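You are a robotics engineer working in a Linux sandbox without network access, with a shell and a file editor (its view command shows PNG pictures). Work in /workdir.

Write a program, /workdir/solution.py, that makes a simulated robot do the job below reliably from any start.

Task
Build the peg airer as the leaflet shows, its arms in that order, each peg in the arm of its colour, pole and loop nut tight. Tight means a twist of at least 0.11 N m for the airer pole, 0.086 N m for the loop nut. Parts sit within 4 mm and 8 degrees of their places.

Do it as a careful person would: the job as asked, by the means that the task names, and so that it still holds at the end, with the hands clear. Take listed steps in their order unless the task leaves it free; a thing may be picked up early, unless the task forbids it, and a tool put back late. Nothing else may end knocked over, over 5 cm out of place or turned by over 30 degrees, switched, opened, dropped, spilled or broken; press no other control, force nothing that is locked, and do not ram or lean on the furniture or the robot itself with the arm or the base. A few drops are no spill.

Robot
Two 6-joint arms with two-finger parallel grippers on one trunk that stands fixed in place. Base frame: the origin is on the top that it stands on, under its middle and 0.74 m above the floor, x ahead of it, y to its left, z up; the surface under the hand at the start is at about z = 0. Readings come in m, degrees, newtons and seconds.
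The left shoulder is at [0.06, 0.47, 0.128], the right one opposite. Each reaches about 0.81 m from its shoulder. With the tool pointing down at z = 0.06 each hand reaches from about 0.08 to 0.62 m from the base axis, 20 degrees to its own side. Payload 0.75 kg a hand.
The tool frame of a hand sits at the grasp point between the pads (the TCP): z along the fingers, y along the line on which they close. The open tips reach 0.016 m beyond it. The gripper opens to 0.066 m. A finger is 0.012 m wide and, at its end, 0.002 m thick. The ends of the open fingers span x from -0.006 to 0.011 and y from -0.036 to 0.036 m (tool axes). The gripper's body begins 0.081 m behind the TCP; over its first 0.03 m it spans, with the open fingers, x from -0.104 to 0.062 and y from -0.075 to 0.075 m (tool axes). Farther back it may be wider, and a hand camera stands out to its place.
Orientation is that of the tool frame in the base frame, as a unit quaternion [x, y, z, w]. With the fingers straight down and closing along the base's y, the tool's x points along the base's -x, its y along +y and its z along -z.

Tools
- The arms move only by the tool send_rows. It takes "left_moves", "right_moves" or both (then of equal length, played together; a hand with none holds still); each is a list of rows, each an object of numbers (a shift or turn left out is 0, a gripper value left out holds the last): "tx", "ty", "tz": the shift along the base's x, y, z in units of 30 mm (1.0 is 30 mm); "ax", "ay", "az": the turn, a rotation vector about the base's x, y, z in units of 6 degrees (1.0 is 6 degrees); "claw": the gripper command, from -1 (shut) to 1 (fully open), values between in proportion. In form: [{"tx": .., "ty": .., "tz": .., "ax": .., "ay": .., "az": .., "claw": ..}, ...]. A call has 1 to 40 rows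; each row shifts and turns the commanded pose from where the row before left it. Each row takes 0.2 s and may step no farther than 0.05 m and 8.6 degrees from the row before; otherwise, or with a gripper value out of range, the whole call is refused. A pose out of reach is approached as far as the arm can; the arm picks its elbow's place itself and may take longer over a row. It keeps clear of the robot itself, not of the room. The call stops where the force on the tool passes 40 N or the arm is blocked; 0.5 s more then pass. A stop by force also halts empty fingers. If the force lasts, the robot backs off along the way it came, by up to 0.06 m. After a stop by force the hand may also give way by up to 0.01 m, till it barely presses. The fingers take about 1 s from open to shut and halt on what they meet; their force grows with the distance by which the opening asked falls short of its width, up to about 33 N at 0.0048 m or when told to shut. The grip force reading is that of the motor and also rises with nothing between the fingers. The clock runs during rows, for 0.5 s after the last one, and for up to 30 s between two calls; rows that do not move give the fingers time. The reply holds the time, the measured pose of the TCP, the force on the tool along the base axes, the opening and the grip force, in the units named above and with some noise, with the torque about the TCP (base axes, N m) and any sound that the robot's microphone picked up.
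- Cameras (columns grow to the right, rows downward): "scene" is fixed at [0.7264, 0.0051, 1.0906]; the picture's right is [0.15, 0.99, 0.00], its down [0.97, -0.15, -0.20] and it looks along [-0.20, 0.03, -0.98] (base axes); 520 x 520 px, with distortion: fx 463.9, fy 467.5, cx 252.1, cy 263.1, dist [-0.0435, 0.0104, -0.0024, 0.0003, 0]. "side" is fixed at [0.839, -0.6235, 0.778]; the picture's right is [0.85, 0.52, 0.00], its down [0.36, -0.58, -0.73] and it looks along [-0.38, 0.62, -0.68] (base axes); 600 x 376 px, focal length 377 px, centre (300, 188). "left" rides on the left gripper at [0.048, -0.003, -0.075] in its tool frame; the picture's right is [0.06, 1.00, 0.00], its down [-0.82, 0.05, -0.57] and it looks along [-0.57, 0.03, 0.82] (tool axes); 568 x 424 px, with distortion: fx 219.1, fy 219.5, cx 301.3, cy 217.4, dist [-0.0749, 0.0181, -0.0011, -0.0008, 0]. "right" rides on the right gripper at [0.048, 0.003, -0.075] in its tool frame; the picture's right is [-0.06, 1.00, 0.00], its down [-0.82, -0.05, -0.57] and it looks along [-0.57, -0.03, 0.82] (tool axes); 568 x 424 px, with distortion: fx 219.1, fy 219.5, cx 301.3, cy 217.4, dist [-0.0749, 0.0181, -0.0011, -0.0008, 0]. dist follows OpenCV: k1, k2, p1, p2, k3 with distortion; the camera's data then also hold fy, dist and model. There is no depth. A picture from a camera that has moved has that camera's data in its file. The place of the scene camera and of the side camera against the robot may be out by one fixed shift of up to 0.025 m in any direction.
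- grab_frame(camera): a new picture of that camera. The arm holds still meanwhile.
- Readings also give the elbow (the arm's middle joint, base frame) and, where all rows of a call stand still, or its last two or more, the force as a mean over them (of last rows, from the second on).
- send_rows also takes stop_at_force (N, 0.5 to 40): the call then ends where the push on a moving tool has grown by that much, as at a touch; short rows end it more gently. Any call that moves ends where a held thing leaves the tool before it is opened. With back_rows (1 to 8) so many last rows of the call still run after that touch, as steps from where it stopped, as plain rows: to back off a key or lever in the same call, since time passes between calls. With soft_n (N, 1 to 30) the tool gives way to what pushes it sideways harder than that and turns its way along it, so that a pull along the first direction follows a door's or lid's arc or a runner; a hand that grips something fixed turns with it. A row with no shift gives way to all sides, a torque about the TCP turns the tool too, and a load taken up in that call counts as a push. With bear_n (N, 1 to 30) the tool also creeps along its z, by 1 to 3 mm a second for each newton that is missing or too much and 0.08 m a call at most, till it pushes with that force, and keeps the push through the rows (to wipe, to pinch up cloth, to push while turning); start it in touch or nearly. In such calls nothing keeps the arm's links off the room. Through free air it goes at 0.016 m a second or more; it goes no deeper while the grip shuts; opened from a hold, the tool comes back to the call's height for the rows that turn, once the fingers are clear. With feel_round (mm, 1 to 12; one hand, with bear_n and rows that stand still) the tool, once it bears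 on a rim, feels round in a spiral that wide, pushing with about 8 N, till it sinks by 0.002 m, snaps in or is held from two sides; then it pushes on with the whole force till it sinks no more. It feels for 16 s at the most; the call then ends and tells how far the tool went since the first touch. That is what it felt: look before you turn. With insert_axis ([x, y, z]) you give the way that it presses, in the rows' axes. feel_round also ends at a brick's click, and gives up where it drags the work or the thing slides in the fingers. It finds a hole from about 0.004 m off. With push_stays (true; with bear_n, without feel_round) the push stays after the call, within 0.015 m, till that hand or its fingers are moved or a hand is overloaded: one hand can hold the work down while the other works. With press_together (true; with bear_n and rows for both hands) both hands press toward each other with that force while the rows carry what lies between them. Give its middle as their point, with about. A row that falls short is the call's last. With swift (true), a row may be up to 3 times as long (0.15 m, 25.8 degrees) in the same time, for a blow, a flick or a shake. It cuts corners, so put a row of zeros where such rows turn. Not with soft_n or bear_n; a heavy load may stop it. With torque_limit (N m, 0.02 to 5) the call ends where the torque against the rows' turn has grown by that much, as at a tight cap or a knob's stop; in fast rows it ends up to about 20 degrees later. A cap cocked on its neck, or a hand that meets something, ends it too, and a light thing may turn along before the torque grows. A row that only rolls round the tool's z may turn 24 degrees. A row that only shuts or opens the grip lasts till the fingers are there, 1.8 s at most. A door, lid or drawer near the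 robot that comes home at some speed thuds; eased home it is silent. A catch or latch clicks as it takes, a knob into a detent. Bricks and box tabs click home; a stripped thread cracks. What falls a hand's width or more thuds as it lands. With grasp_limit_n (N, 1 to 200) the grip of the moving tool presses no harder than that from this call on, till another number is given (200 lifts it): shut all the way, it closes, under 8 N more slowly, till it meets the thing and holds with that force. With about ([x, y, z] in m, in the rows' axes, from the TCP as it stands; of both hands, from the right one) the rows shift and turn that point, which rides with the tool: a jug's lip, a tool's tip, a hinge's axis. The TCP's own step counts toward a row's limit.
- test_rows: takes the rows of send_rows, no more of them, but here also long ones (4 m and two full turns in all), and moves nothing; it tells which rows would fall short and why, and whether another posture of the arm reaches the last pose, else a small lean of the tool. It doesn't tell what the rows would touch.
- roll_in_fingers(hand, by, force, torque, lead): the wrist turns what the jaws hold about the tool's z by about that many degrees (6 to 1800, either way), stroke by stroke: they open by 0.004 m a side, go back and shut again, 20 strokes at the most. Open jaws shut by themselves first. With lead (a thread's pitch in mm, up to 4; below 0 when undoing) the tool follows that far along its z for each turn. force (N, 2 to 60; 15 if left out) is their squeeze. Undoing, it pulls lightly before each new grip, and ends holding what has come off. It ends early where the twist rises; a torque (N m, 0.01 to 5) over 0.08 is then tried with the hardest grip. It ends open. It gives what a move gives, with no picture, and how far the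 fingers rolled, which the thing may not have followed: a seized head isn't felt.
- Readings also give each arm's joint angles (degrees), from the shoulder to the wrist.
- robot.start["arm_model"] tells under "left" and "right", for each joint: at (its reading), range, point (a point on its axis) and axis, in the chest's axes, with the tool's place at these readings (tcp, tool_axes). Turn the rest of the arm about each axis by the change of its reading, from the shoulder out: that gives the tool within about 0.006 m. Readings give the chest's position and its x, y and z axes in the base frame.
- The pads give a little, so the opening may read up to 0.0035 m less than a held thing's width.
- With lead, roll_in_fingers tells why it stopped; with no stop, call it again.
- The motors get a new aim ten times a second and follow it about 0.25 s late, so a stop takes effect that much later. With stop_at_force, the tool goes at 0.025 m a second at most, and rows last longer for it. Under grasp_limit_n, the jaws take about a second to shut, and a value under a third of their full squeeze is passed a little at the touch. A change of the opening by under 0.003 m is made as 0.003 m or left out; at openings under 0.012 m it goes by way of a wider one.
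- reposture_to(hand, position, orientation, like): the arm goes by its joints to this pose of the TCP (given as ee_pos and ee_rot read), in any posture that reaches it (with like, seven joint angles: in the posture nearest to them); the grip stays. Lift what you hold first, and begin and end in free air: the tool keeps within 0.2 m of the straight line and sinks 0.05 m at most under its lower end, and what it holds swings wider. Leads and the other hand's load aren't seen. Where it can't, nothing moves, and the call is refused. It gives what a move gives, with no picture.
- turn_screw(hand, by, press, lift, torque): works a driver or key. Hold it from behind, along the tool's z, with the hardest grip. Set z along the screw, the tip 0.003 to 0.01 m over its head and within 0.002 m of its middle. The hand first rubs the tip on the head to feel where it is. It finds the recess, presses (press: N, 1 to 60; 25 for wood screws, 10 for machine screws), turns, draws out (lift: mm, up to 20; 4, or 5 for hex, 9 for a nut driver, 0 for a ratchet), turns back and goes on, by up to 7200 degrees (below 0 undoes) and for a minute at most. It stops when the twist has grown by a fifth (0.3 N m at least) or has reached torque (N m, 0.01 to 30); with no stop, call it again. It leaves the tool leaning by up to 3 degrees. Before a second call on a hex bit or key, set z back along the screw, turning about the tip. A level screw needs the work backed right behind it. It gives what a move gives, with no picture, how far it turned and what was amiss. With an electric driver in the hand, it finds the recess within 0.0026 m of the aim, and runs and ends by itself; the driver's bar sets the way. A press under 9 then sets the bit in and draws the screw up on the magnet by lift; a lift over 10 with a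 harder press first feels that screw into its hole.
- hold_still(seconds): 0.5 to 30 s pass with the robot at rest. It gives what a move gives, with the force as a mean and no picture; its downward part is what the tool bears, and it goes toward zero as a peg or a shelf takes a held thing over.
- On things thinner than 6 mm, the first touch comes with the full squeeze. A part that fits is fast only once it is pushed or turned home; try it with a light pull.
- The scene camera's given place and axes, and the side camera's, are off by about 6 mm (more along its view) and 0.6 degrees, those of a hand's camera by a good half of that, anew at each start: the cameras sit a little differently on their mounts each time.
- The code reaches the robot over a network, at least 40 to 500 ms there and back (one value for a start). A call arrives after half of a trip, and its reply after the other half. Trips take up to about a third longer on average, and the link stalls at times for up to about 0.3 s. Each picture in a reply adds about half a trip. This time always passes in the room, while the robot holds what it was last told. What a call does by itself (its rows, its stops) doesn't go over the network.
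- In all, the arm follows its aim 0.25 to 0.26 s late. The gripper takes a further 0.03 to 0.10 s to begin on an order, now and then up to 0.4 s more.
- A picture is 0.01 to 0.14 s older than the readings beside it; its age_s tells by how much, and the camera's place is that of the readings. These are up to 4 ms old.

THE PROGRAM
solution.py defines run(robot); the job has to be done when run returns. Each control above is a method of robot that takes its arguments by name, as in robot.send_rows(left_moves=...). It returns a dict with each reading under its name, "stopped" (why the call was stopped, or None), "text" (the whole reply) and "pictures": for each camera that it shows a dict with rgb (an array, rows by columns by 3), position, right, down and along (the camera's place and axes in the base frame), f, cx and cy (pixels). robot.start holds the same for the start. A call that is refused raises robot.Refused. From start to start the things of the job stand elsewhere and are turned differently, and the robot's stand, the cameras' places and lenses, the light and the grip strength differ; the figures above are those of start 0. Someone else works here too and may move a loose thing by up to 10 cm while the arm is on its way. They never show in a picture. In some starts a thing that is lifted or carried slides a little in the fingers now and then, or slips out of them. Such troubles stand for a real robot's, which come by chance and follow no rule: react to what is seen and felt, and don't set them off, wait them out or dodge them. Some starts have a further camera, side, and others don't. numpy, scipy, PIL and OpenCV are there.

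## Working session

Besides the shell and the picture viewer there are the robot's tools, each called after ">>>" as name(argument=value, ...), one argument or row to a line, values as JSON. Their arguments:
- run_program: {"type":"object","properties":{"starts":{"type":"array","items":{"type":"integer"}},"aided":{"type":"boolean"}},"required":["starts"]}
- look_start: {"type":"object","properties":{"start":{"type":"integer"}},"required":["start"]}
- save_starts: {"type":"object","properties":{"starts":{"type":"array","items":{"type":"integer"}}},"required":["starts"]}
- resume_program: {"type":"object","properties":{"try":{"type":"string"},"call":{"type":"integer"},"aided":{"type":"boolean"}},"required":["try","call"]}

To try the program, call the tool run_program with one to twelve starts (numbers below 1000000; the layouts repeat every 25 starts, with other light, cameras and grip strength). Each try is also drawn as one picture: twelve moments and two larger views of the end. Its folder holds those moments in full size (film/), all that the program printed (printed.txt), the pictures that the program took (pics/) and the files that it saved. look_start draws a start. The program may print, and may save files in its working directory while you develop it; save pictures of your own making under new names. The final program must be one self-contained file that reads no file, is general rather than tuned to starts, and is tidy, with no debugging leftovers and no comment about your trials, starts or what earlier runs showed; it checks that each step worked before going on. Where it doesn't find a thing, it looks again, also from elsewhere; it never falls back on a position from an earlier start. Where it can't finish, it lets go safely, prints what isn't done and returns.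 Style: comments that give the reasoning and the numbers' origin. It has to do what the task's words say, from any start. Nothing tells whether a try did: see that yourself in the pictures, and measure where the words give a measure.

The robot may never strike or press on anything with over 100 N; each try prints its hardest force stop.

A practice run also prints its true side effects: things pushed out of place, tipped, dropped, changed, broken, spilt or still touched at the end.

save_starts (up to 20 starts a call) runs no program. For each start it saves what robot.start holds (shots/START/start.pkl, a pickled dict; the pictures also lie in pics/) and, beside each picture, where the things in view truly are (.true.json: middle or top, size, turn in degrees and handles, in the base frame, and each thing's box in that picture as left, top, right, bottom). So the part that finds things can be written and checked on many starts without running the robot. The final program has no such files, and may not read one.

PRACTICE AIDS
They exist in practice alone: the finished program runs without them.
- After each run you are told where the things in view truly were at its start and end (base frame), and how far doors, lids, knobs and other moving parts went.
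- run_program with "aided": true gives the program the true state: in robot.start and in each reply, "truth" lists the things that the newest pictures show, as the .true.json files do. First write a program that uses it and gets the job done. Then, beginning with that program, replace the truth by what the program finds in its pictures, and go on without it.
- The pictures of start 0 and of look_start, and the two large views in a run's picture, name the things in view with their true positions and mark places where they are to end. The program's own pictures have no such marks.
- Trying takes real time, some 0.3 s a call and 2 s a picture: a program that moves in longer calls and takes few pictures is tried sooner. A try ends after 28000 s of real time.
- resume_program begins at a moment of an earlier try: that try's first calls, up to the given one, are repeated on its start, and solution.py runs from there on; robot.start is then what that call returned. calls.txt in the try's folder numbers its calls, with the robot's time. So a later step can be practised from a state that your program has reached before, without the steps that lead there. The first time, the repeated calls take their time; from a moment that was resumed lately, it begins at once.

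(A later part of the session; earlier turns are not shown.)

```bash
cd /workdir && grep -B12 -A40 "has swung" runs/043_start320/log.txt | grep -v "settle" | cut -c1-180 | head -36; echo; grep -B14 -A130 "green arm did not go in" runs/043_start319/log.txt | grep "green arm\|TROUBLE\|seat\|height\|hub\|via\|SOUND" | cut -c1-200 | head -40; grep -B6 -A1 STOP runs/043_start3{03,19}/log.txt | cut -d- -f2- | cut -c1-150
```

```text
1242 c682 p84 direct red peg 6.1 72 (0.008, False) 0 False
1256 c685 p85 refit red peg 0.89  84 [ 1.8 -0.8 -0.1 0.1 3.2 -0. ]
1267 c692 p85 grip red peg 24.4
1281 c697 p86 refit red peg 0.63 [26, 9, 0, -3, 11, 13] 55 [-1.2 -0.2 -0.1 0.2 -0.7 -0.5]
1281 c697 p86 refit red arm 0.0 [-1, -2, -2, -2, -2] 0 [-0. 0. 0. 0. 0. 0.]
1286 c700 p87 refit red peg 0.4 [11, 0, -8, -15, 8, 9] 50 [-1. 0.9 -0.9 -0.5 0.6 1.3]
1286 c700 p87 refit red arm 0.39 [3, -7, -6, 2, 2] 13 [ 0.9 5.9 -2.5 -0. 0. -0. ]
1303 c713 p87 seat 8 [2.1, 1.7, 0.8, -0.8] [[2.2, 0.1, -2.2, 0.0]] floor -3.5
1304 c715 p88 refit red peg 0.25 [-10, -17, -17, -17, -19, -5] 60 [-3.8 0.3 -3.1 -0. 13.8 0.1]
1304 c715 p88 refit red peg 0.39 [-10, 2, -10, -21, -19, -5, -3, -3, -2] 60 [ -3.8 0.2 -2.9 -0.1 -49.5 0.1]
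1304 c715 p88 TROUBLE the red peg has swung in the fingers
1310 c717 p88 mount red peg
1310 c717 p88 TROUBLE the red peg cannot be placed as it is held
1322 c719 p89 refit red peg 0.5 [24, 8, -14, -16, 16, 0] 75 [-0.8 0.6 -0.1 -0.8 -2.6 0.2]
1331 c726 p89 seat 6 [-929.6, -932.2, -937.7] [[-0.4, 0.6, -940.6, 0.0]] floor -930.24
1337 c730 p89 mount red peg
1337 c730 p89 direct red peg 4.01 48 (0.008, False) 0 False
1346 c733 p90 refit red peg 0.0  61 [ 0. 0. -0. 0. 0. 0.]
1346 c733 p90 SEARCH red peg
1372 c742 p94 refit grey parts tray 0.73  463 [-0.83 -0.1 0.22 -0.08 -0.1 0.11]
1372 c742 p94 refit yellow peg 0.94  266 [-0.73 0.28 0.07 0.02 0. -0.04]
1372 c742 p94 refit green peg 0.9  325 [-0.02 -0.06 -0.02 -0.06 -0.01 0. ]
1372 c742 p94 refit blue peg 0.69  275 [-0.36 0.2 0.03 -0.01 -0. 0. ]
1372 c742 p94 refit pink peg 0.82  212 [-0.26 -0.11 -0.01 0.04 0.01 0.01]
1372 c742 p94 direct red peg 8.52 56 (0.008, False) 0 False
1386 c744 p95 refit red peg 0.91  87 [ 0.1 0. -0. -1.1 -0.5 0. ]
1393 c748 p95 grip red peg 24.6
1403 c752 p96 refit red peg 0.65 [31, 27, 9, -2, 18, 14] 64 [-0.96 0.07 -0.39 0.03 0.72 -0.04]
1403 c752 p96 refit red arm 0.65 [0, -8, -6, 3, 5] 13 [1.6 9.5 1.9 0.1 0. 5.6]
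1408 c755 p97 refit red peg 0.73 [31, 23, -4, -14, 8, 5] 54 [-0.97 -0.06 -0.51 -0.02 0.63 0.02]
1408 c755 p97 refit red arm 0.63 [-2, -15, -13, 10, 15] 49 [ 0.2 10.7 2.7 0.1 0.2 7. ]
1418 c762 p97 seat 6 [1.0, -1.2, -3.2] [[-0.2, -0.5, -3.2, 0.0]] floor -3.5
1419 c764 p98 refit red peg 0.74 [29, 23, 2, -9, 11, 8] 49 [-0.5 -0.1 -0.9 0. 1.5 -0. ]
1419 c764 p98 refit red arm 0.6 [19, -9, 6, 15, -3] 43 [ 0.3 0.82 -0.51 -0.01 0.06 0.66]
1419 c764 p98 height [-0.7 0. 11.4] True
1427 c769 p99 votes 10 2.0 1.0

623 c367 p59 mount green arm
623 c367 p59 direct green arm 8.93 -30 (0.008, False) 4 False
632 c369 p60 refit green arm 0.76  105 [ 0.43 -0.21 -0.03 0.05 0. -0.01]
637 c372 p60 grip green arm 10.8
651 c377 p61 refit green arm 0.62 [38, 17, 16, 28, -10, 35] 86 [ 1.9 -0.1 -0.9 -0.2 3.6 0.5]
651 c377 p61 refit white hub 0.88  77 [-0.1 -2.3 -0. -0. -0. -0.6]
653 c379 p62 refit green arm 0.8 [34, 22, 47, 35, -4, 35] 86 [ 0.1 -0.3 8. -0.2 4.6 0.2]
653 c379 p62 refit white hub 0.88  147 [-0. -2.2 -0. -0. -0. -0.7]
665 c391 p62 seat 11 [3.7, -6.0, -7.5, -8.0, -16.2, -18.6] [[-0.9, -0.9, -18.6, 0.0]] floor -17.0
666 c393 p63 refit green arm 0.84 [26, 12, 6, 14, -6, 45] 87 [-0.6 0.2 -1.3 -0. 14. -0.1]
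666 c393 p63 height [ 0.6 5.4 14.8] True
666 c393 p63 TROUBLE the green arm did not go in
670 c395 p63 mount green arm
670 c395 p63 TROUBLE the green arm cannot be placed as it is held
699 c397 p64 refit green arm 0.79 [50, 38, 34, 15, 15, 14] 80 [-1.2 -0.2 -0.2 0.1 3.3 -0.1]
704 c402 p64 seat 4 [-974.2, -977.4] [[-0.5, -0.4, -977.3, 0.0]] floor -974.62
710 c406 p64 mount green arm
710 c406 p64 via green arm [ 240. -265.4 1. ] 0.99 13.33 10 0.01 0 False
729 c409 p65 refit green arm 0.84  89 [ 3.8 2.4 0.2 0.1 -0.1 0.1]
729 c409 p65 via green arm [ 240. -265.4 1. ] 0.99 13.33 10 0.01 0 False
744 c411 p66 refit green arm 0.93  178 [-2.8 -1.6 2.4 0. -0.1 -0. ]
744 c411 p66 via green arm [ 240. -265.4 1. ] 0.99 13.24 10 0.01 0 False
758 c413 p67 refit green arm 0.94  178 [-0.09 -0.08 0.21 0. -0.01 -0.01]
765 c418 p67 grip green arm 10.8
771 c423 p67 TROUBLE the green arm left the fingers
771 c423 p67 mount green arm
771 c423 p67 SEARCH green arm
802 c432 p71 via green arm [ 327.6 -363.3 38. ] 0.88 14.09 -2 0.01 0 False
828 c434 p72 refit green arm 0.55  100 [ 1.7 1.6 -0.1 -2.4 0.6 0.1]
833 c437 p72 grip green arm 10.8
840 c441 p73 refit green arm 0.89  77 [ 2. -0.3 -1. -0.2 -2.2 0.3]
848 c448 p73 seat 6 [-944.8, -948.8, -953.3] [[-1.6, -1.4, -955.8, 0.0]] floor -945.65
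854 c452 p73 TROUBLE the green arm cannot be picked up
854 c452 p73 mount green arm
854 c452 p73 SEARCH green arm
885 c461 p77 direct green arm 12.12 38 (0.008, False) 0 False
906 c464 p78 refit green arm 0.86  31 [ 0.48 -0.7 0.18 0.01 0.01 0.02]
911 c467 p78 grip green arm 10.8
924 c472 p79 refit green arm 0.81  22 [-0.51 -0.05 -0.38 0.05 -0.06 0.1 ]
924 c472 p79 refit white hub 0.7  48 [ 0.7 0.9 0. 0. -0. 1.3]
806 c433 p70 refit blue arm 0.7 [50, 39, 35] 95 [-0.29 0.51 0.65 0.34 -0.97 -0.33]
806 c433 p70 mount pink arm
806 c433 p70 direct pink arm 4.23 -26 (0.008, False) 0 False
813 c435 p71 refit pink arm 0.86  99 [-0.06 0.1 0.01 0.01 -0.01 0.07]
818 c438 p71 settle 1 [ 0.09 -0.19 -0.95]
819 c439 p71 grip pink arm 10.7
runs/043_start303/log.txt:822 c441 p71 STOP stopped in row 4 (right hand): the held thing left the tool; the commanded pose is now the measured one 
826 c444 p71 TROUBLE the pink arm left the fingers
-
1532 c855 p119 bear right 12 [ -0.1 0.8 -13.1] [-7.7, -7.1, 13.8]
1534 c856 p119 bear left 12 [-0.6 0.8 -3.7] [-0.4, -0.6, 10.0]
1534 c856 p119 proud [-0.7 1.5] [0.0244, 0.0244]
1536 c857 p119 bear right 16 [ 0.2 0.4 -13.7] [-2.8, -3.5, 18.6]
1539 c858 p119 bear left 16 [-0.8 1. -4.6] [0.1, 0.5, 17.5]
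1539 c858 p119 proud [-1.3 0.6] [0.0244, 0.0244]
runs/043_start303/log.txt:1541 c859 p119 STOP stopped in row 6 (right hand): the force on the tool passed its limit at 40 N (the readings are from aft
1543 c861 p119 TROUBLE the right arm was stopped
-
729 c409 p65 via green arm [ 240. -265.4 1. ] 0.99 13.33 10 0.01 0 False
744 c411 p66 refit green arm 0.93  178 [-2.8 -1.6 2.4 0. -0.1 -0. ]
744 c411 p66 via green arm [ 240. -265.4 1. ] 0.99 13.24 10 0.01 0 False
758 c413 p67 refit green arm 0.94  178 [-0.09 -0.08 0.21 0. -0.01 -0.01]
764 c417 p67 settle 2 [ 0.3 0.5 -1.2]
765 c418 p67 grip green arm 10.8
runs/043_start319/log.txt:769 c420 p67 STOP stopped in row 5 (right hand): the held thing left the tool; the commanded pose is now the measured one 
771 c423 p67 TROUBLE the green arm left the fingers
-
1718 c985 p134 bear left 16 [ 0.5 0.1 -13.1] [3.0, -2.0, 20.3]
1718 c985 p134 proud [-2.5 -0.7] [0.0244, 0.0244]
1720 c986 p134 bear right 15 [ -0.4 1.1 -11.8] [-1.7, -2.7, 16.8]
1722 c987 p134 bear left 20 [ 0.3 -0.3 -13.9] [5.3, -2.1, 25.6]
1722 c987 p134 proud [-2.6 -1.5] [0.0244, 0.0244]
1724 c988 p134 bear right 19 [ -0.4 1.2 -11.7] [0.5, 0.7, 21.8]
runs/043_start319/log.txt:1726 c989 p134 STOP stopped in row 5 (left hand): the force on the tool passed its limit at 40 N (the readings are from afte
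1728 c991 p134 TROUBLE the left arm was stopped
```

```bash
cd /workdir && wc -l src/*.py && cat dev/ed.py && cat src/g_job.py | sed -n 1,420p
```

```text
   443 src/a_core.py
   110 src/b_view.py
    89 src/c_calib.py
   245 src/d_shapes.py
   142 src/e_find.py
   359 src/f_plan.py
   863 src/g_job.py
  2251 total
def sub(f,a,b,n=1):
    f='/workdir/'+f; s=open(f).read(); assert s.count(a)>=1,(f,a); open(f,'w').write(s.replace(a,b) if n==0 else s.replace(a,b,n))
def cut(f,a,b,new):
    f='/workdir/'+f; s=open(f).read(); i=s.index(a); j=s.index(b,i) if b else len(s); open(f,'w').write(s[:i]+new+s[j:])
A,B,C,D,E,F,G=['src/'+n+'.py' for n in ('a_core','b_view','c_calib','d_shapes','e_find','f_plan','g_job')]
import textwrap,re
def _at(f,start,k=0):
    L=open('/workdir/'+f).read().split('\n'); I=[i for i,l in enumerate(L) if l.strip().startswith(start)]
    assert I,(f,start); i=I[k]; return L,i,' '*(len(L[i])-len(L[i].lstrip()))
def com(f,start,text,k=0):
    L,i,p=_at(f,start,k); L[i:i]=sum([textwrap.wrap(t,120,initial_indent=p+'# ',subsequent_indent=p+'# ') for t in text.split('\n')],[]); open('/workdir/'+f,'w').write('\n'.join(L))
def doc(f,start,text,k=0):
    L,i,p=_at(f,start,k); p+='    '
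    if L[i+1].strip().startswith('"""'):
        j=i+1
        while not (L[j].rstrip().endswith('"""') and (j>i+1 or len(L[j].strip())>3)): j+=1
        del L[i+1:j+1]
        if not L[i+1]: del L[i+1]
    W=[]
    for t in ('"""'+text).split('\n'): W+=textwrap.wrap(t,120,initial_indent=p,subsequent_indent=p)+['']
    W=[W[0]+'"""'] if len(W)==2 else W[:-1]+[p+'"""']
    L[i+1:i+1]=W+['']*start.startswith('class'); open('/workdir/'+f,'w').write('\n'.join(L))


# ---------------------------------------------------------------- the job

# Postures of the left arm (the right one mirrors them) that keep the hand high above all things and show its half of
# the table and the leaflet. Every joint takes very different angles, so that its error can be told from the others'.
SURVEY = np.array([[0, -25, 110, 0, 85, 0], [-5, 15, 72, -25, 100, -60], [-12, 18, 58, 0, 100, -130],
                   [-10, 25, 55, 35, 110, 35], [-30, 25, 55, 15, 110, 85], [-45, 15, 68, -15, 75, 40],
                   [-45, 15, 65, 15, 70, 130], [-45, 10, 55, -5, 95, 140], [-28, 12, 70, 10, 70, 150],
                   [-8, 10, 75, 0, 85, 160], [-30, 5, 78, -10, 102, 110], [-20, -35, 125, 25, 72, 70.]])
PARK = SURVEY[0]
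TABLE = (0.15, -0.65), (0.8, 0.65)      # corners of the area that the hands reach

# Heights of each part over its final place: where it clears the airer, first meets it, and comes to rest on it.
# They follow from the shapes; pole and nut rest on the start of their threads, and a peg on its push fit.
Seat = collections.namedtuple('Seat', 'clear rim floor')
SEATS = {kind: Seat(*np.array(heights) * MM) for kind, heights in {
    'pole': (12, 12, 3.5), 'hub': (62, 62, 0), 'arm': (18, 18, 1), 'disc': (24, 24, 1),
    'nut': (12, 12, 6), 'peg': (64.5, 14.5, 11)}.items()}
HOVER = 12 * MM                         # more than a travelling arm ends off its aim
POCKET, RING = 22.5 * MM, 127.5 * MM    # from the pole to a bar's tongue, and from there to its ring


def mirrored(arm, postures):
    """Postures of the left arm, as they are for that arm."""
    return postures * [-arm.sign, 1, 1, -arm.sign, 1, -arm.sign]


def upright(T):
    return frame(T[:3, 3], rz(bearing(T[:3, 0])))


def tight(torques):
    """Whether a run of wrist torques (N m) shows a tight thread.

    The task asks for 0.11 at most. The joints' friction adds about 0.05 to a reading and noise as much again, so it
    takes two readings near 0.26, or six over 0.19 where the fingers slip round first.
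    """
    return np.mean(torques[-2:]) > 0.26 or min(torques[-6:]) > 0.19


class Job:
    """The build. The right hand fits the bars, from the tray on its side, and the left hand all else."""

    def __init__(self, robot):
        self.robot, self.scene = robot, Scene()
        self.left, self.right = self.arms = [Arm(robot, name, robot.start) for name in ('left', 'right')]
        self.left.other, self.right.other = self.right, self.left
        self.trays = [Body('parts tray', 'grey'), Body('arm tray', 'grey')]
        self.scene.rack = self.trays[0]
        self.foot, self.disc = Body('foot', 'slate'), Body('disc', 'slate')
        self.hub, self.pole, self.nut = [Body(kind, 'white') for kind in ('hub', 'pole', 'nut')]
        self.bars, self.pegs = [[Body(kind, colour) for colour in COLOURS] for kind in ('arm', 'peg')]
        self.mates = dict(zip(self.bars + self.pegs, self.pegs + self.bars))
        # Each part's final pose in the foot's frame; those of the bars and pegs come with the leaflet.
        self.places = {body: frame(Z * height * MM) for body, height in
                       ((self.foot, 0), (self.pole, 20), (self.hub, 110), (self.disc, 148), (self.nut, 160))}
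        self.leaflet = None
        self.built = [self.foot]
        self.loose = set()                      # set in, but not yet screwed down or pressed home
        self.askew = {}                         # bars out of line, and how far anticlockwise their rings are
        self.turned = collections.Counter()     # degrees that the pole and the nut have been screwed
        self.tries = collections.Counter()      # how often a peg has been pressed, or a bar straightened
        self.bound_for = frame()                # where a hand last travelled to
        self.mishaps = 0

    # ------------------------------------------------------------ moving and looking

    def move(self, arm, q, alone=True):
        """Brings the arm to that posture, clear of everything; unless they work together, the other arm parks first."""
        other = arm.other
        if q is None:
            raise Trouble(f'the {arm.name} arm does not reach')
        if alone and max(abs(other.q - PARK)[:3]) > 25:
            self.move(other, PARK, False)
        self.bound_for = arm.tool(q)
        with self.scene.imagining(present=[Limb(other, [other.q])]):
            arm.travel(self.scene.route(arm, q))

    def look(self, arm):
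        """A view from the arm's camera; empty fingers open first, to hide less."""
        if not arm.load and arm.width < OPEN - 3 * MM:
            arm.jaws(OPEN)
        return View(arm, self.robot.grab_frame(camera=arm.name)['pictures'][arm.name])

    def survey(self):
        """Calibrates the arms, reads the leaflet and finds every thing."""
        # The first pictures are taken at rest, so they give each camera's place on its tool.
        for arm in self.arms:
            View(arm, self.robot.start['pictures'][arm.name])
        for arm in self.arms[::-1]:
            arm.anchor()
            arm.travel([arm.q, PARK])
        views = []
        # If the leaflet isn't made out, the round is repeated a little to either side.
        for elsewhere in (0, 1, -1):
            for arm in self.arms[::-1]:
                for q in mirrored(arm, SURVEY + elsewhere * np.array([4, 0, 0, 0, 0, 12])):
                    arm.travel([arm.q, q])
                    views.append(self.look(arm))
            self.leaflet, order = read_leaflet(calibrate(self.arms, views), views)
            if order:
                break
        else:
            raise Trouble('the leaflet cannot be read')
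        for parts, out, height in ((self.bars, POCKET, 116 * MM), (self.pegs, POCKET + RING, 83.5 * MM)):
            parts.sort(key=lambda part: order.index(part.colour))
            self.places.update({part: frame(R=rz(72 * k)) @ frame([out, 0, height]) for k, part in enumerate(parts)})
        things = self.scene.things = [self.leaflet]
        left, right = [[view for view in views if view.arm is arm] for arm in self.arms]
        # Each thing is first looked for on the side where it is laid out, the larger ones before the smaller.
        for bodies, pictures, low, high in (([self.foot], views, (0.25, -0.25), (0.7, 0.25)),
                                            ([self.trays[1], *self.bars], right, (0.25, -0.65), (0.78, 0)),
                                            ([self.trays[0], self.hub, self.pole, self.nut, self.disc, *self.pegs],
                                             left, (0.22, 0), (0.78, 0.62))):
            for body in bodies:
                if not find(body, pictures, things, low, high):
                    self.search(body)
                self.hang(body)
                things.append(body)
        # The pole stands on a pin of its tray, on which nothing may be set down later.
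        pin = apply(inv(self.trays[0].T), self.pole.T[:3, 3]) / MM
        self.trays[0].solids.append(Block(pin - [5, 5, 4], pin + [5, 5, 12]))

    def search(self, body):
        """Looks for a thing that is not where it was, from the nearer arm's survey postures first."""
        note('SEARCH', body)
        last = np.array([0.45, 0, 0]) if body.T is None else body.T[:3, 3]
        views = []
        for arm in sorted(self.arms, key=lambda arm: norm(arm.shoulder - last)):
            # The best view of the last known place has it 0.2 m ahead, and above the fingers in the picture.
            for q in sorted(mirrored(arm, SURVEY),
                            key=lambda q: norm(apply(inv(arm.camera(q)), last * [1, 1, 0]) - [0, -0.08, 0.2])):
                try:
                    self.move(arm, q)
                except Trouble:
                    continue
                views.append(self.look(arm))
                if len(views) % 4 == 0 and (body in self.built[1:] and self.refit([body], views, (3, 3, 3, 2, 2, 4))
                                            or find(body, views, self.scene.things, *TABLE)):
                    spy('found', body)
                    body.strayed = False
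                    self.review(views, body)
                    return views
        raise Trouble(f'the {body} is nowhere to be seen')

    def review(self, views, found):
        """Where one loose thing has moved, others may have, too: these are found anew as far as the views show them."""
        loads = [arm.load for arm in self.arms]
        for body in self.scene.things:
            loose = body not in (self.leaflet, found, *loads, *self.built)
            if loose and sum(self.in_sight([body], [view]) for view in views) > 1:
                if not self.refit([body], views, (3, 3, 0.5, 0.3, 0.3, 2), enough=0.4):
                    body.strayed = not find(body, views, self.scene.things, *TABLE)
                    note('  REVIEW', body, body.strayed); spy('', body)
            if body not in loads:
                self.hang(body)

    def hang(self, body):
        """A peg that is upright over a hole of the rack hangs in it, which gives its height."""
        for hole in self.scene.holes() if body.kind == 'peg' else ():
            if apart(body.T, hole)[0] < 0.014 and body.T[2, 2] > 0.98:
                body.T = frame([*body.T[:2, 3], hole[2, 3]])

    def refit(self, bodies, views, spread, pivot=None, moves=(), enough=0.33):
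        """Corrects the pose of bodies that move as one from the views, if these show them; tells whether they do.

        Unless the fit from the present pose is plainly right, each of the moves is tried as a start, too, and has to
        beat it by a margin. Chance alone gives a support of about 0.2.
        """
        before, fits = [body.T for body in bodies], []
        for move in (np.eye(4), *moves):
            for body, T in zip(bodies, before):
                body.T = move @ T
            support, count = fit(bodies, views, spread, self.scene.things, pivot, (14, 8, 5, 3, 2))
            margin = 0.13 * fits[0][2] if fits else 0
            fits.append(((support - 0.2) * count - margin, support, count, [body.T for body in bodies]))
            if fits[0][1] > 0.8:
                break
        _, support, _, poses = max(fits, key=first)
        note_fit(bodies, support, fits, pivot, poses, before)
        for body, T in zip(bodies, poses if support > enough else before):
            body.T = T
        spy('', bodies[-1])
        return support > enough

    def place(self, body, base):
        """The final place of a part, going by the pose of another part."""
        return upright(base.T @ inv(self.places[base]) @ self.places[body])

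    def stand_airer(self, T):
        """Puts all built parts in their places on a foot at T."""
        for body in self.built:
            body.T = shifted(T @ self.places[body], Z * (SEATS[body.kind].floor if body in self.loose else 0))

    def in_sight(self, bodies, views):
        return sum(len(body.outline(view, self.scene.things)[0]) for body in bodies for view in views) > 25

    def see_airer(self, views):
        """Measures where the airer stands and how it is turned; tells whether the views show it."""
        bars, turns = [bar for bar in self.bars if bar in self.built], np.arange(-180, 180, 2)
        # The hub may have spun by any amount, so the bars' colours vote on its turn before the outline is fitted.
        poses = np.array([self.foot.T @ frame(R=rz(turn)) for turn in turns])
        votes, spine = np.ones(len(turns)), np.linspace([20, 0, 28], [110, 0, 28], 10) * MM
        for bar, view in itertools.product(bars, views):
            uv = view.project([apply(T @ self.places[bar], spine) for T in poses])
            votes += np.sum(likeness(bar.colour, view.colours(uv)) * view.shows(uv), 1)
        best = np.argmax(votes * (1 - abs(turns) / 360))
        if bars: note('  votes', turns[best], votes[best], votes[90])
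        self.stand_airer(self.foot.T)
        core = [body for body in self.built if body.kind in ('foot', 'pole', 'hub')]
        # A bare hub looks the same every 72 degrees, so a few starts cover all its turns.
        moves = swings(self.foot.T, rz, (-24, -12, 12, 24, 36) if self.hub in core and not bars else [turns[best]])
        seen = self.refit(core + bars, views, (3, 3, 0, 0, 0, 4 * (self.hub in core)), None, moves)
        self.stand_airer(self.foot.T)
        return seen

    def see_bar(self, bar, views):
        """Measures where a bar's ring is; its peg goes along."""
        peg, before = self.mates[bar], bar.T
        seen = self.refit([bar], views, (2, 3, 1.5, 0.5, 0.5, 2), bar.T @ frame(RING * X),
                          swings(bar.T, rz, (-6, -3, 3, 6)))
        if peg in self.built:
            peg.T = bar.T @ inv(before) @ peg.T
        return seen

    def see_peg(self, peg, views):
        """Measures how high and how tilted a peg stands in its ring."""
        bar = self.mates[peg]
        if not self.see_bar(bar, views):
            return False
        peg.T = self.place(peg, bar)
        return self.refit([peg], views, (0.4, 0.4, 3, 4, 4, 0), peg.T @ frame(55 * MM * Z),
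                          [frame(Z * proud * MM) for proud in (5, 11)])

    def inspect(self, views):
        """Checks that the airer is as it should be, as far as the views show it: above all its newest part."""
        if not self.see_airer(views) and self.in_sight([self.foot], views):
            self.foot.strayed = True
            raise Trouble('the airer is not where it was')
        for body in [body for body in self.built[:-1] if body.colour in COLOURS] + self.built[-1:]:
            place = body.T
            turns = (-3, 3) if body.colour in COLOURS else (-60, -30, 30, 60, 90) if body is self.nut else ()
            spread, moves = (1.5, 1.5, 3, 2, 2, 4), swings(self.foot.T, rz, turns)
            if self.in_sight([body], views) and not self.refit([body], views, spread, None, moves, 0.25):
                self.search(body)
            if apart(body.T, place)[0] > (0.025 if body.kind == 'peg' else 0.015):
                self.built.remove(body)
                raise Trouble(f'the {body} is not in its place')
            body.T = place

    def find_airer(self):
        """Looks for the airer anew. Its round foot shows no turn, so the last known one is the best guess."""
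        turn = self.foot.T[:3, :3]
        views = self.search(self.foot)
        self.foot.T = frame(self.foot.T[:3, 3], turn)
        self.inspect(views)

    def hover(self, arm, T, body, alone=True):
        """Brings the tool to T, over a part of the airer, and measures that part from there."""
        self.move(arm, arm.joints(T), alone)
        before, views = body.T, [self.look(arm)]
        self.see_airer(views)
        seen = (self.see_peg(body, views) if body.kind == 'peg' else
                self.refit([body], views, (2, 2, 0.5, 0.3, 0.3, 8), body.T @ GRIPS[body.kind][0].pose))
        if not seen or apart(body.T, before)[0] > 0.025:
            self.foot.strayed = True
            raise Trouble(f'the {body} is not where it was')

    # ------------------------------------------------------------ taking and placing

    def take(self, arm, body, way):
        """Closes the fingers on the body. False if it was not where it was thought to be."""
        _, turn, lean, spare, slanted, grip = way
        hold = grasp(grip, grip.turns[turn], grip.leans[lean])
        planned = body.T @ hold
        retreat = grip.rise * (-planned[:3, 2] if slanted else Z)
        self.move(arm, arm.joints(shifted(planned, retreat)))
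        views, body.glimpses = body.glimpses + [self.look(arm)], []
        # One view gives no depth, so the body is taken to be at its known height.
        tilt = 0.3 if body.T[2, 2] > 0.99 else 3
        if not self.in_sight([body], views[-1:]):
            arm.line(shifted(planned, 0.03 * unit(retreat)))
            views.append(self.look(arm))
        enough = 0.6 if body.colour == 'white' else 0.5 if body.kind == 'arm' else 0.4
        spread = 4, 4, 0.5 if len(views) == 1 else 2, tilt, tilt, 5
        if not self.refit([body], views, spread, frame((body.T @ grip.pose)[:3, 3]), enough=enough):
            self.scene.shunned.append(planned)
            self.search(body)
            return False
        T = body.T @ hold
        distance, angle = apart(T, planned)
        # The fingers may have only 4 mm to spare, so a larger correction needs a new plan.
        if distance > 4 * MM or angle > 8:
            body.glimpses = views[-1:]
            return False
        arm.jaws(grip.width + 2 * spare)
        arm.retreat = retreat
        arm.line(shifted(T, unit(retreat) * MM))
        arm.settle(PAD, apply(T, PAD))
        off = apply(inv(arm.tool()) @ T, PAD) - PAD
        arm.pinch(body, grip.width)
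        arm.load, arm.grip, arm.chances, arm.source = body, grip, 0, apply(arm.tool(), PAD)
        # Shutting centres the body between the fingers, but not along the pads.
        arm.gripped = arm.held = frame(off * [1, 0, 1]) @ inv(hold)
        return True

    def withdraw(self, arm):
        """Takes the hand back to free air; a rise starts with the shoulder alone, or its lag would drag the hand
        sideways.
        """
        retreat, arm.retreat = arm.retreat, None
        T = shifted(arm.tool(), retreat)
        if retreat[2] > 0.4 * norm(retreat):
            arm.sink(-6 * MM)
        arm.line(arm.raised(T, 0) if arm.joints(T, 0.6) is None else T)

    def let_go(self, arm):
        """Opens just enough to miss the neighbours, and withdraws.

        The nut's loop is 36 mm wide and needs more, and a finger that is underneath the load is drawn out sideways.
        """
        body, arm.load = arm.load, None
        body.T = arm.tool() @ arm.held
        underneath = abs(arm.tool()[2, 1]) > 0.6
        if underneath:
            arm.retreat, body.T, body.strayed = -0.045 * arm.tool()[:3, 2], settled(body, body.T), True
        arm.jaws(OPEN if underneath else 48 * MM if body is self.nut else arm.grip.width + 8 * MM)
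        self.withdraw(arm)

    def see_load(self, arm):
        """Measures how the load sits in the fingers, where it may have slid down or swung about the pads."""
        view, body = self.look(arm), arm.load
        tool = arm.tool(view.q)
        body.T, pads = tool @ arm.gripped, tool @ frame(PAD)
        slides = [frame((tool[:3, 1] * tool[2, 1] - Z) * d * MM) for d in (5, 10, 15)]
        spread = 2, 0.7, 2, 1, 4, 1
        if not self.refit([body], [view], spread, pads, slides + swings(pads, ry, (-12, 12)), 0.3):
            self.refit([body], [view], spread, pads, swings(pads, ry, (-48, -36, -24, -12, 12, 24, 36, 48)))
        arm.held = inv(tool) @ body.T
        distance, angle = apart(arm.gripped @ arm.grip.pose, arm.held @ arm.grip.pose)
        if distance > 4 * MM or angle > 7:
            arm.gripped = arm.held
        if angle > 18:
            raise Trouble(f'the {body} has swung in the fingers')
        return view

    def carry(self, arm, goal, rise):
        """Brings the load to that height over the handiest of the goal's look-alike turns, and returns that one."""
        body = arm.load
        goals = [goal @ frame(R=rz(turn)) for turn in range(0, 360, PERIOD[body.kind])]
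        tools = [shifted(T, 6 * MM * Z) @ inv(arm.held) for T in goals]
        costs = self.scene.costs(arm, tools, [rise * Z] * len(goals), arm.grip.width + 8 * MM, lenient=True)
        if costs.min() == np.inf:
            raise Trouble(f'the {body} cannot be placed as it is held')
        self.move(arm, arm.joints(shifted(tools[costs.argmin()], rise * Z)))
        return goals[costs.argmin()]

    def put_down(self, arm, pose):
        """Hangs the load in the rack or, by feel, lays it on the table."""
        body, rack = arm.load, self.scene.rack
        if body.kind == 'peg' and pose[2, 2] > 0.9 and pose[2, 3] > 8 * MM:
            offset = self.insert(arm, rack, inv(rack.T) @ pose)
            self.let_go(arm)
            body.T = rack.T @ offset
        else:
            pose = self.carry(arm, pose, 0.03)
            self.see_load(arm)
            arm.retreat = 0.04 * Z
            arm.line(shifted(pose, 3 * MM * Z) @ inv(arm.held))
            place = apply(pose @ inv(arm.held), PAD)
            arm.seat(PAD, place, rim=1, floor=place[2], press=4 * MM, widest=-1)     # no rim to find, so no circling
            self.let_go(arm)

    def set_back(self, arm):
        """Lowers a load that the fingers caught again higher up onto what broke its fall, and lets it go."""
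        here, place = apply(arm.tool(), PAD), arm.source
        if norm((here - place)[:2]) > 0.02:
            place = np.r_[here[:2], place[2]]
        arm.grip, arm.chances, arm.load.strayed = arm.grip._replace(width=arm.width), 0, True
        arm.retreat = arm.grip.rise * Z
        arm.seat(PAD, place, place[2], place[2], 5 * MM, 3.5 * MM)
        self.let_go(arm)

    def unload(self, arm):
        """Sets the load down on the first free place that suits the way it is held."""
        scene, body = self.scene, arm.load
        holes = scene.free_holes(body) if body.kind == 'peg' and arm.chances > -2 else []
        places = [poses for rest in STOPS[body.kind] for poses in scene.free_places(body, [arm], rest)]
        for pose in itertools.chain(holes, *places):
            if scene.costs(arm, [shifted(pose, 6 * MM * Z) @ inv(arm.held)], [0.08 * Z], arm.width + 0.01)[0] < np.inf:
                return self.put_down(arm, pose)
        raise Trouble(f'there is no safe place for the {body}')

    def shift(self, body):
        """Moves a loose part away, to where it can be taken for its place: a peg, for even the farthest ring."""
        spot, rise = self.scene.canopy.T[:3, 3], SEATS[body.kind].clear + HOVER
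        arms, turn = (self.arms[::-1], 270) if body.kind == 'arm' else (self.arms, bearing(spot - self.left.shoulder))
        goal = frame(spot, rz(turn)) @ next(T for part, T in self.places.items() if part.kind == body.kind)
        for _ in range(3):
            if body.strayed:
                self.search(body)
            mounts = self.scene.mounts(arms[0], body, goal, rise)
            plan = self.scene.detour(arms, body, mounts, rise) or self.scene.detour(arms, body, mounts, rise, True)
            if not plan:
                break
            taker, way, stop = plan
            if self.take(taker, body, way):
                self.withdraw(taker)
                return self.put_down(taker, stop)
        raise Trouble(f'the {body} cannot be moved out of the way')

    def fetch(self, arm, body, goal):
        """Gets the body into that arm's fingers in a way that suits the goal."""
        arms, rise = sorted(self.arms, key=lambda other: other is not arm), SEATS[body.kind].clear + HOVER
        for _ in range(8):
            if body.strayed:
                self.search(body)
            plan = self.scene.plan(arms, body, goal, rise)
            if not plan and any(then.min() < np.inf for _, then in self.scene.mounts(arm, body, goal, rise)):
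```

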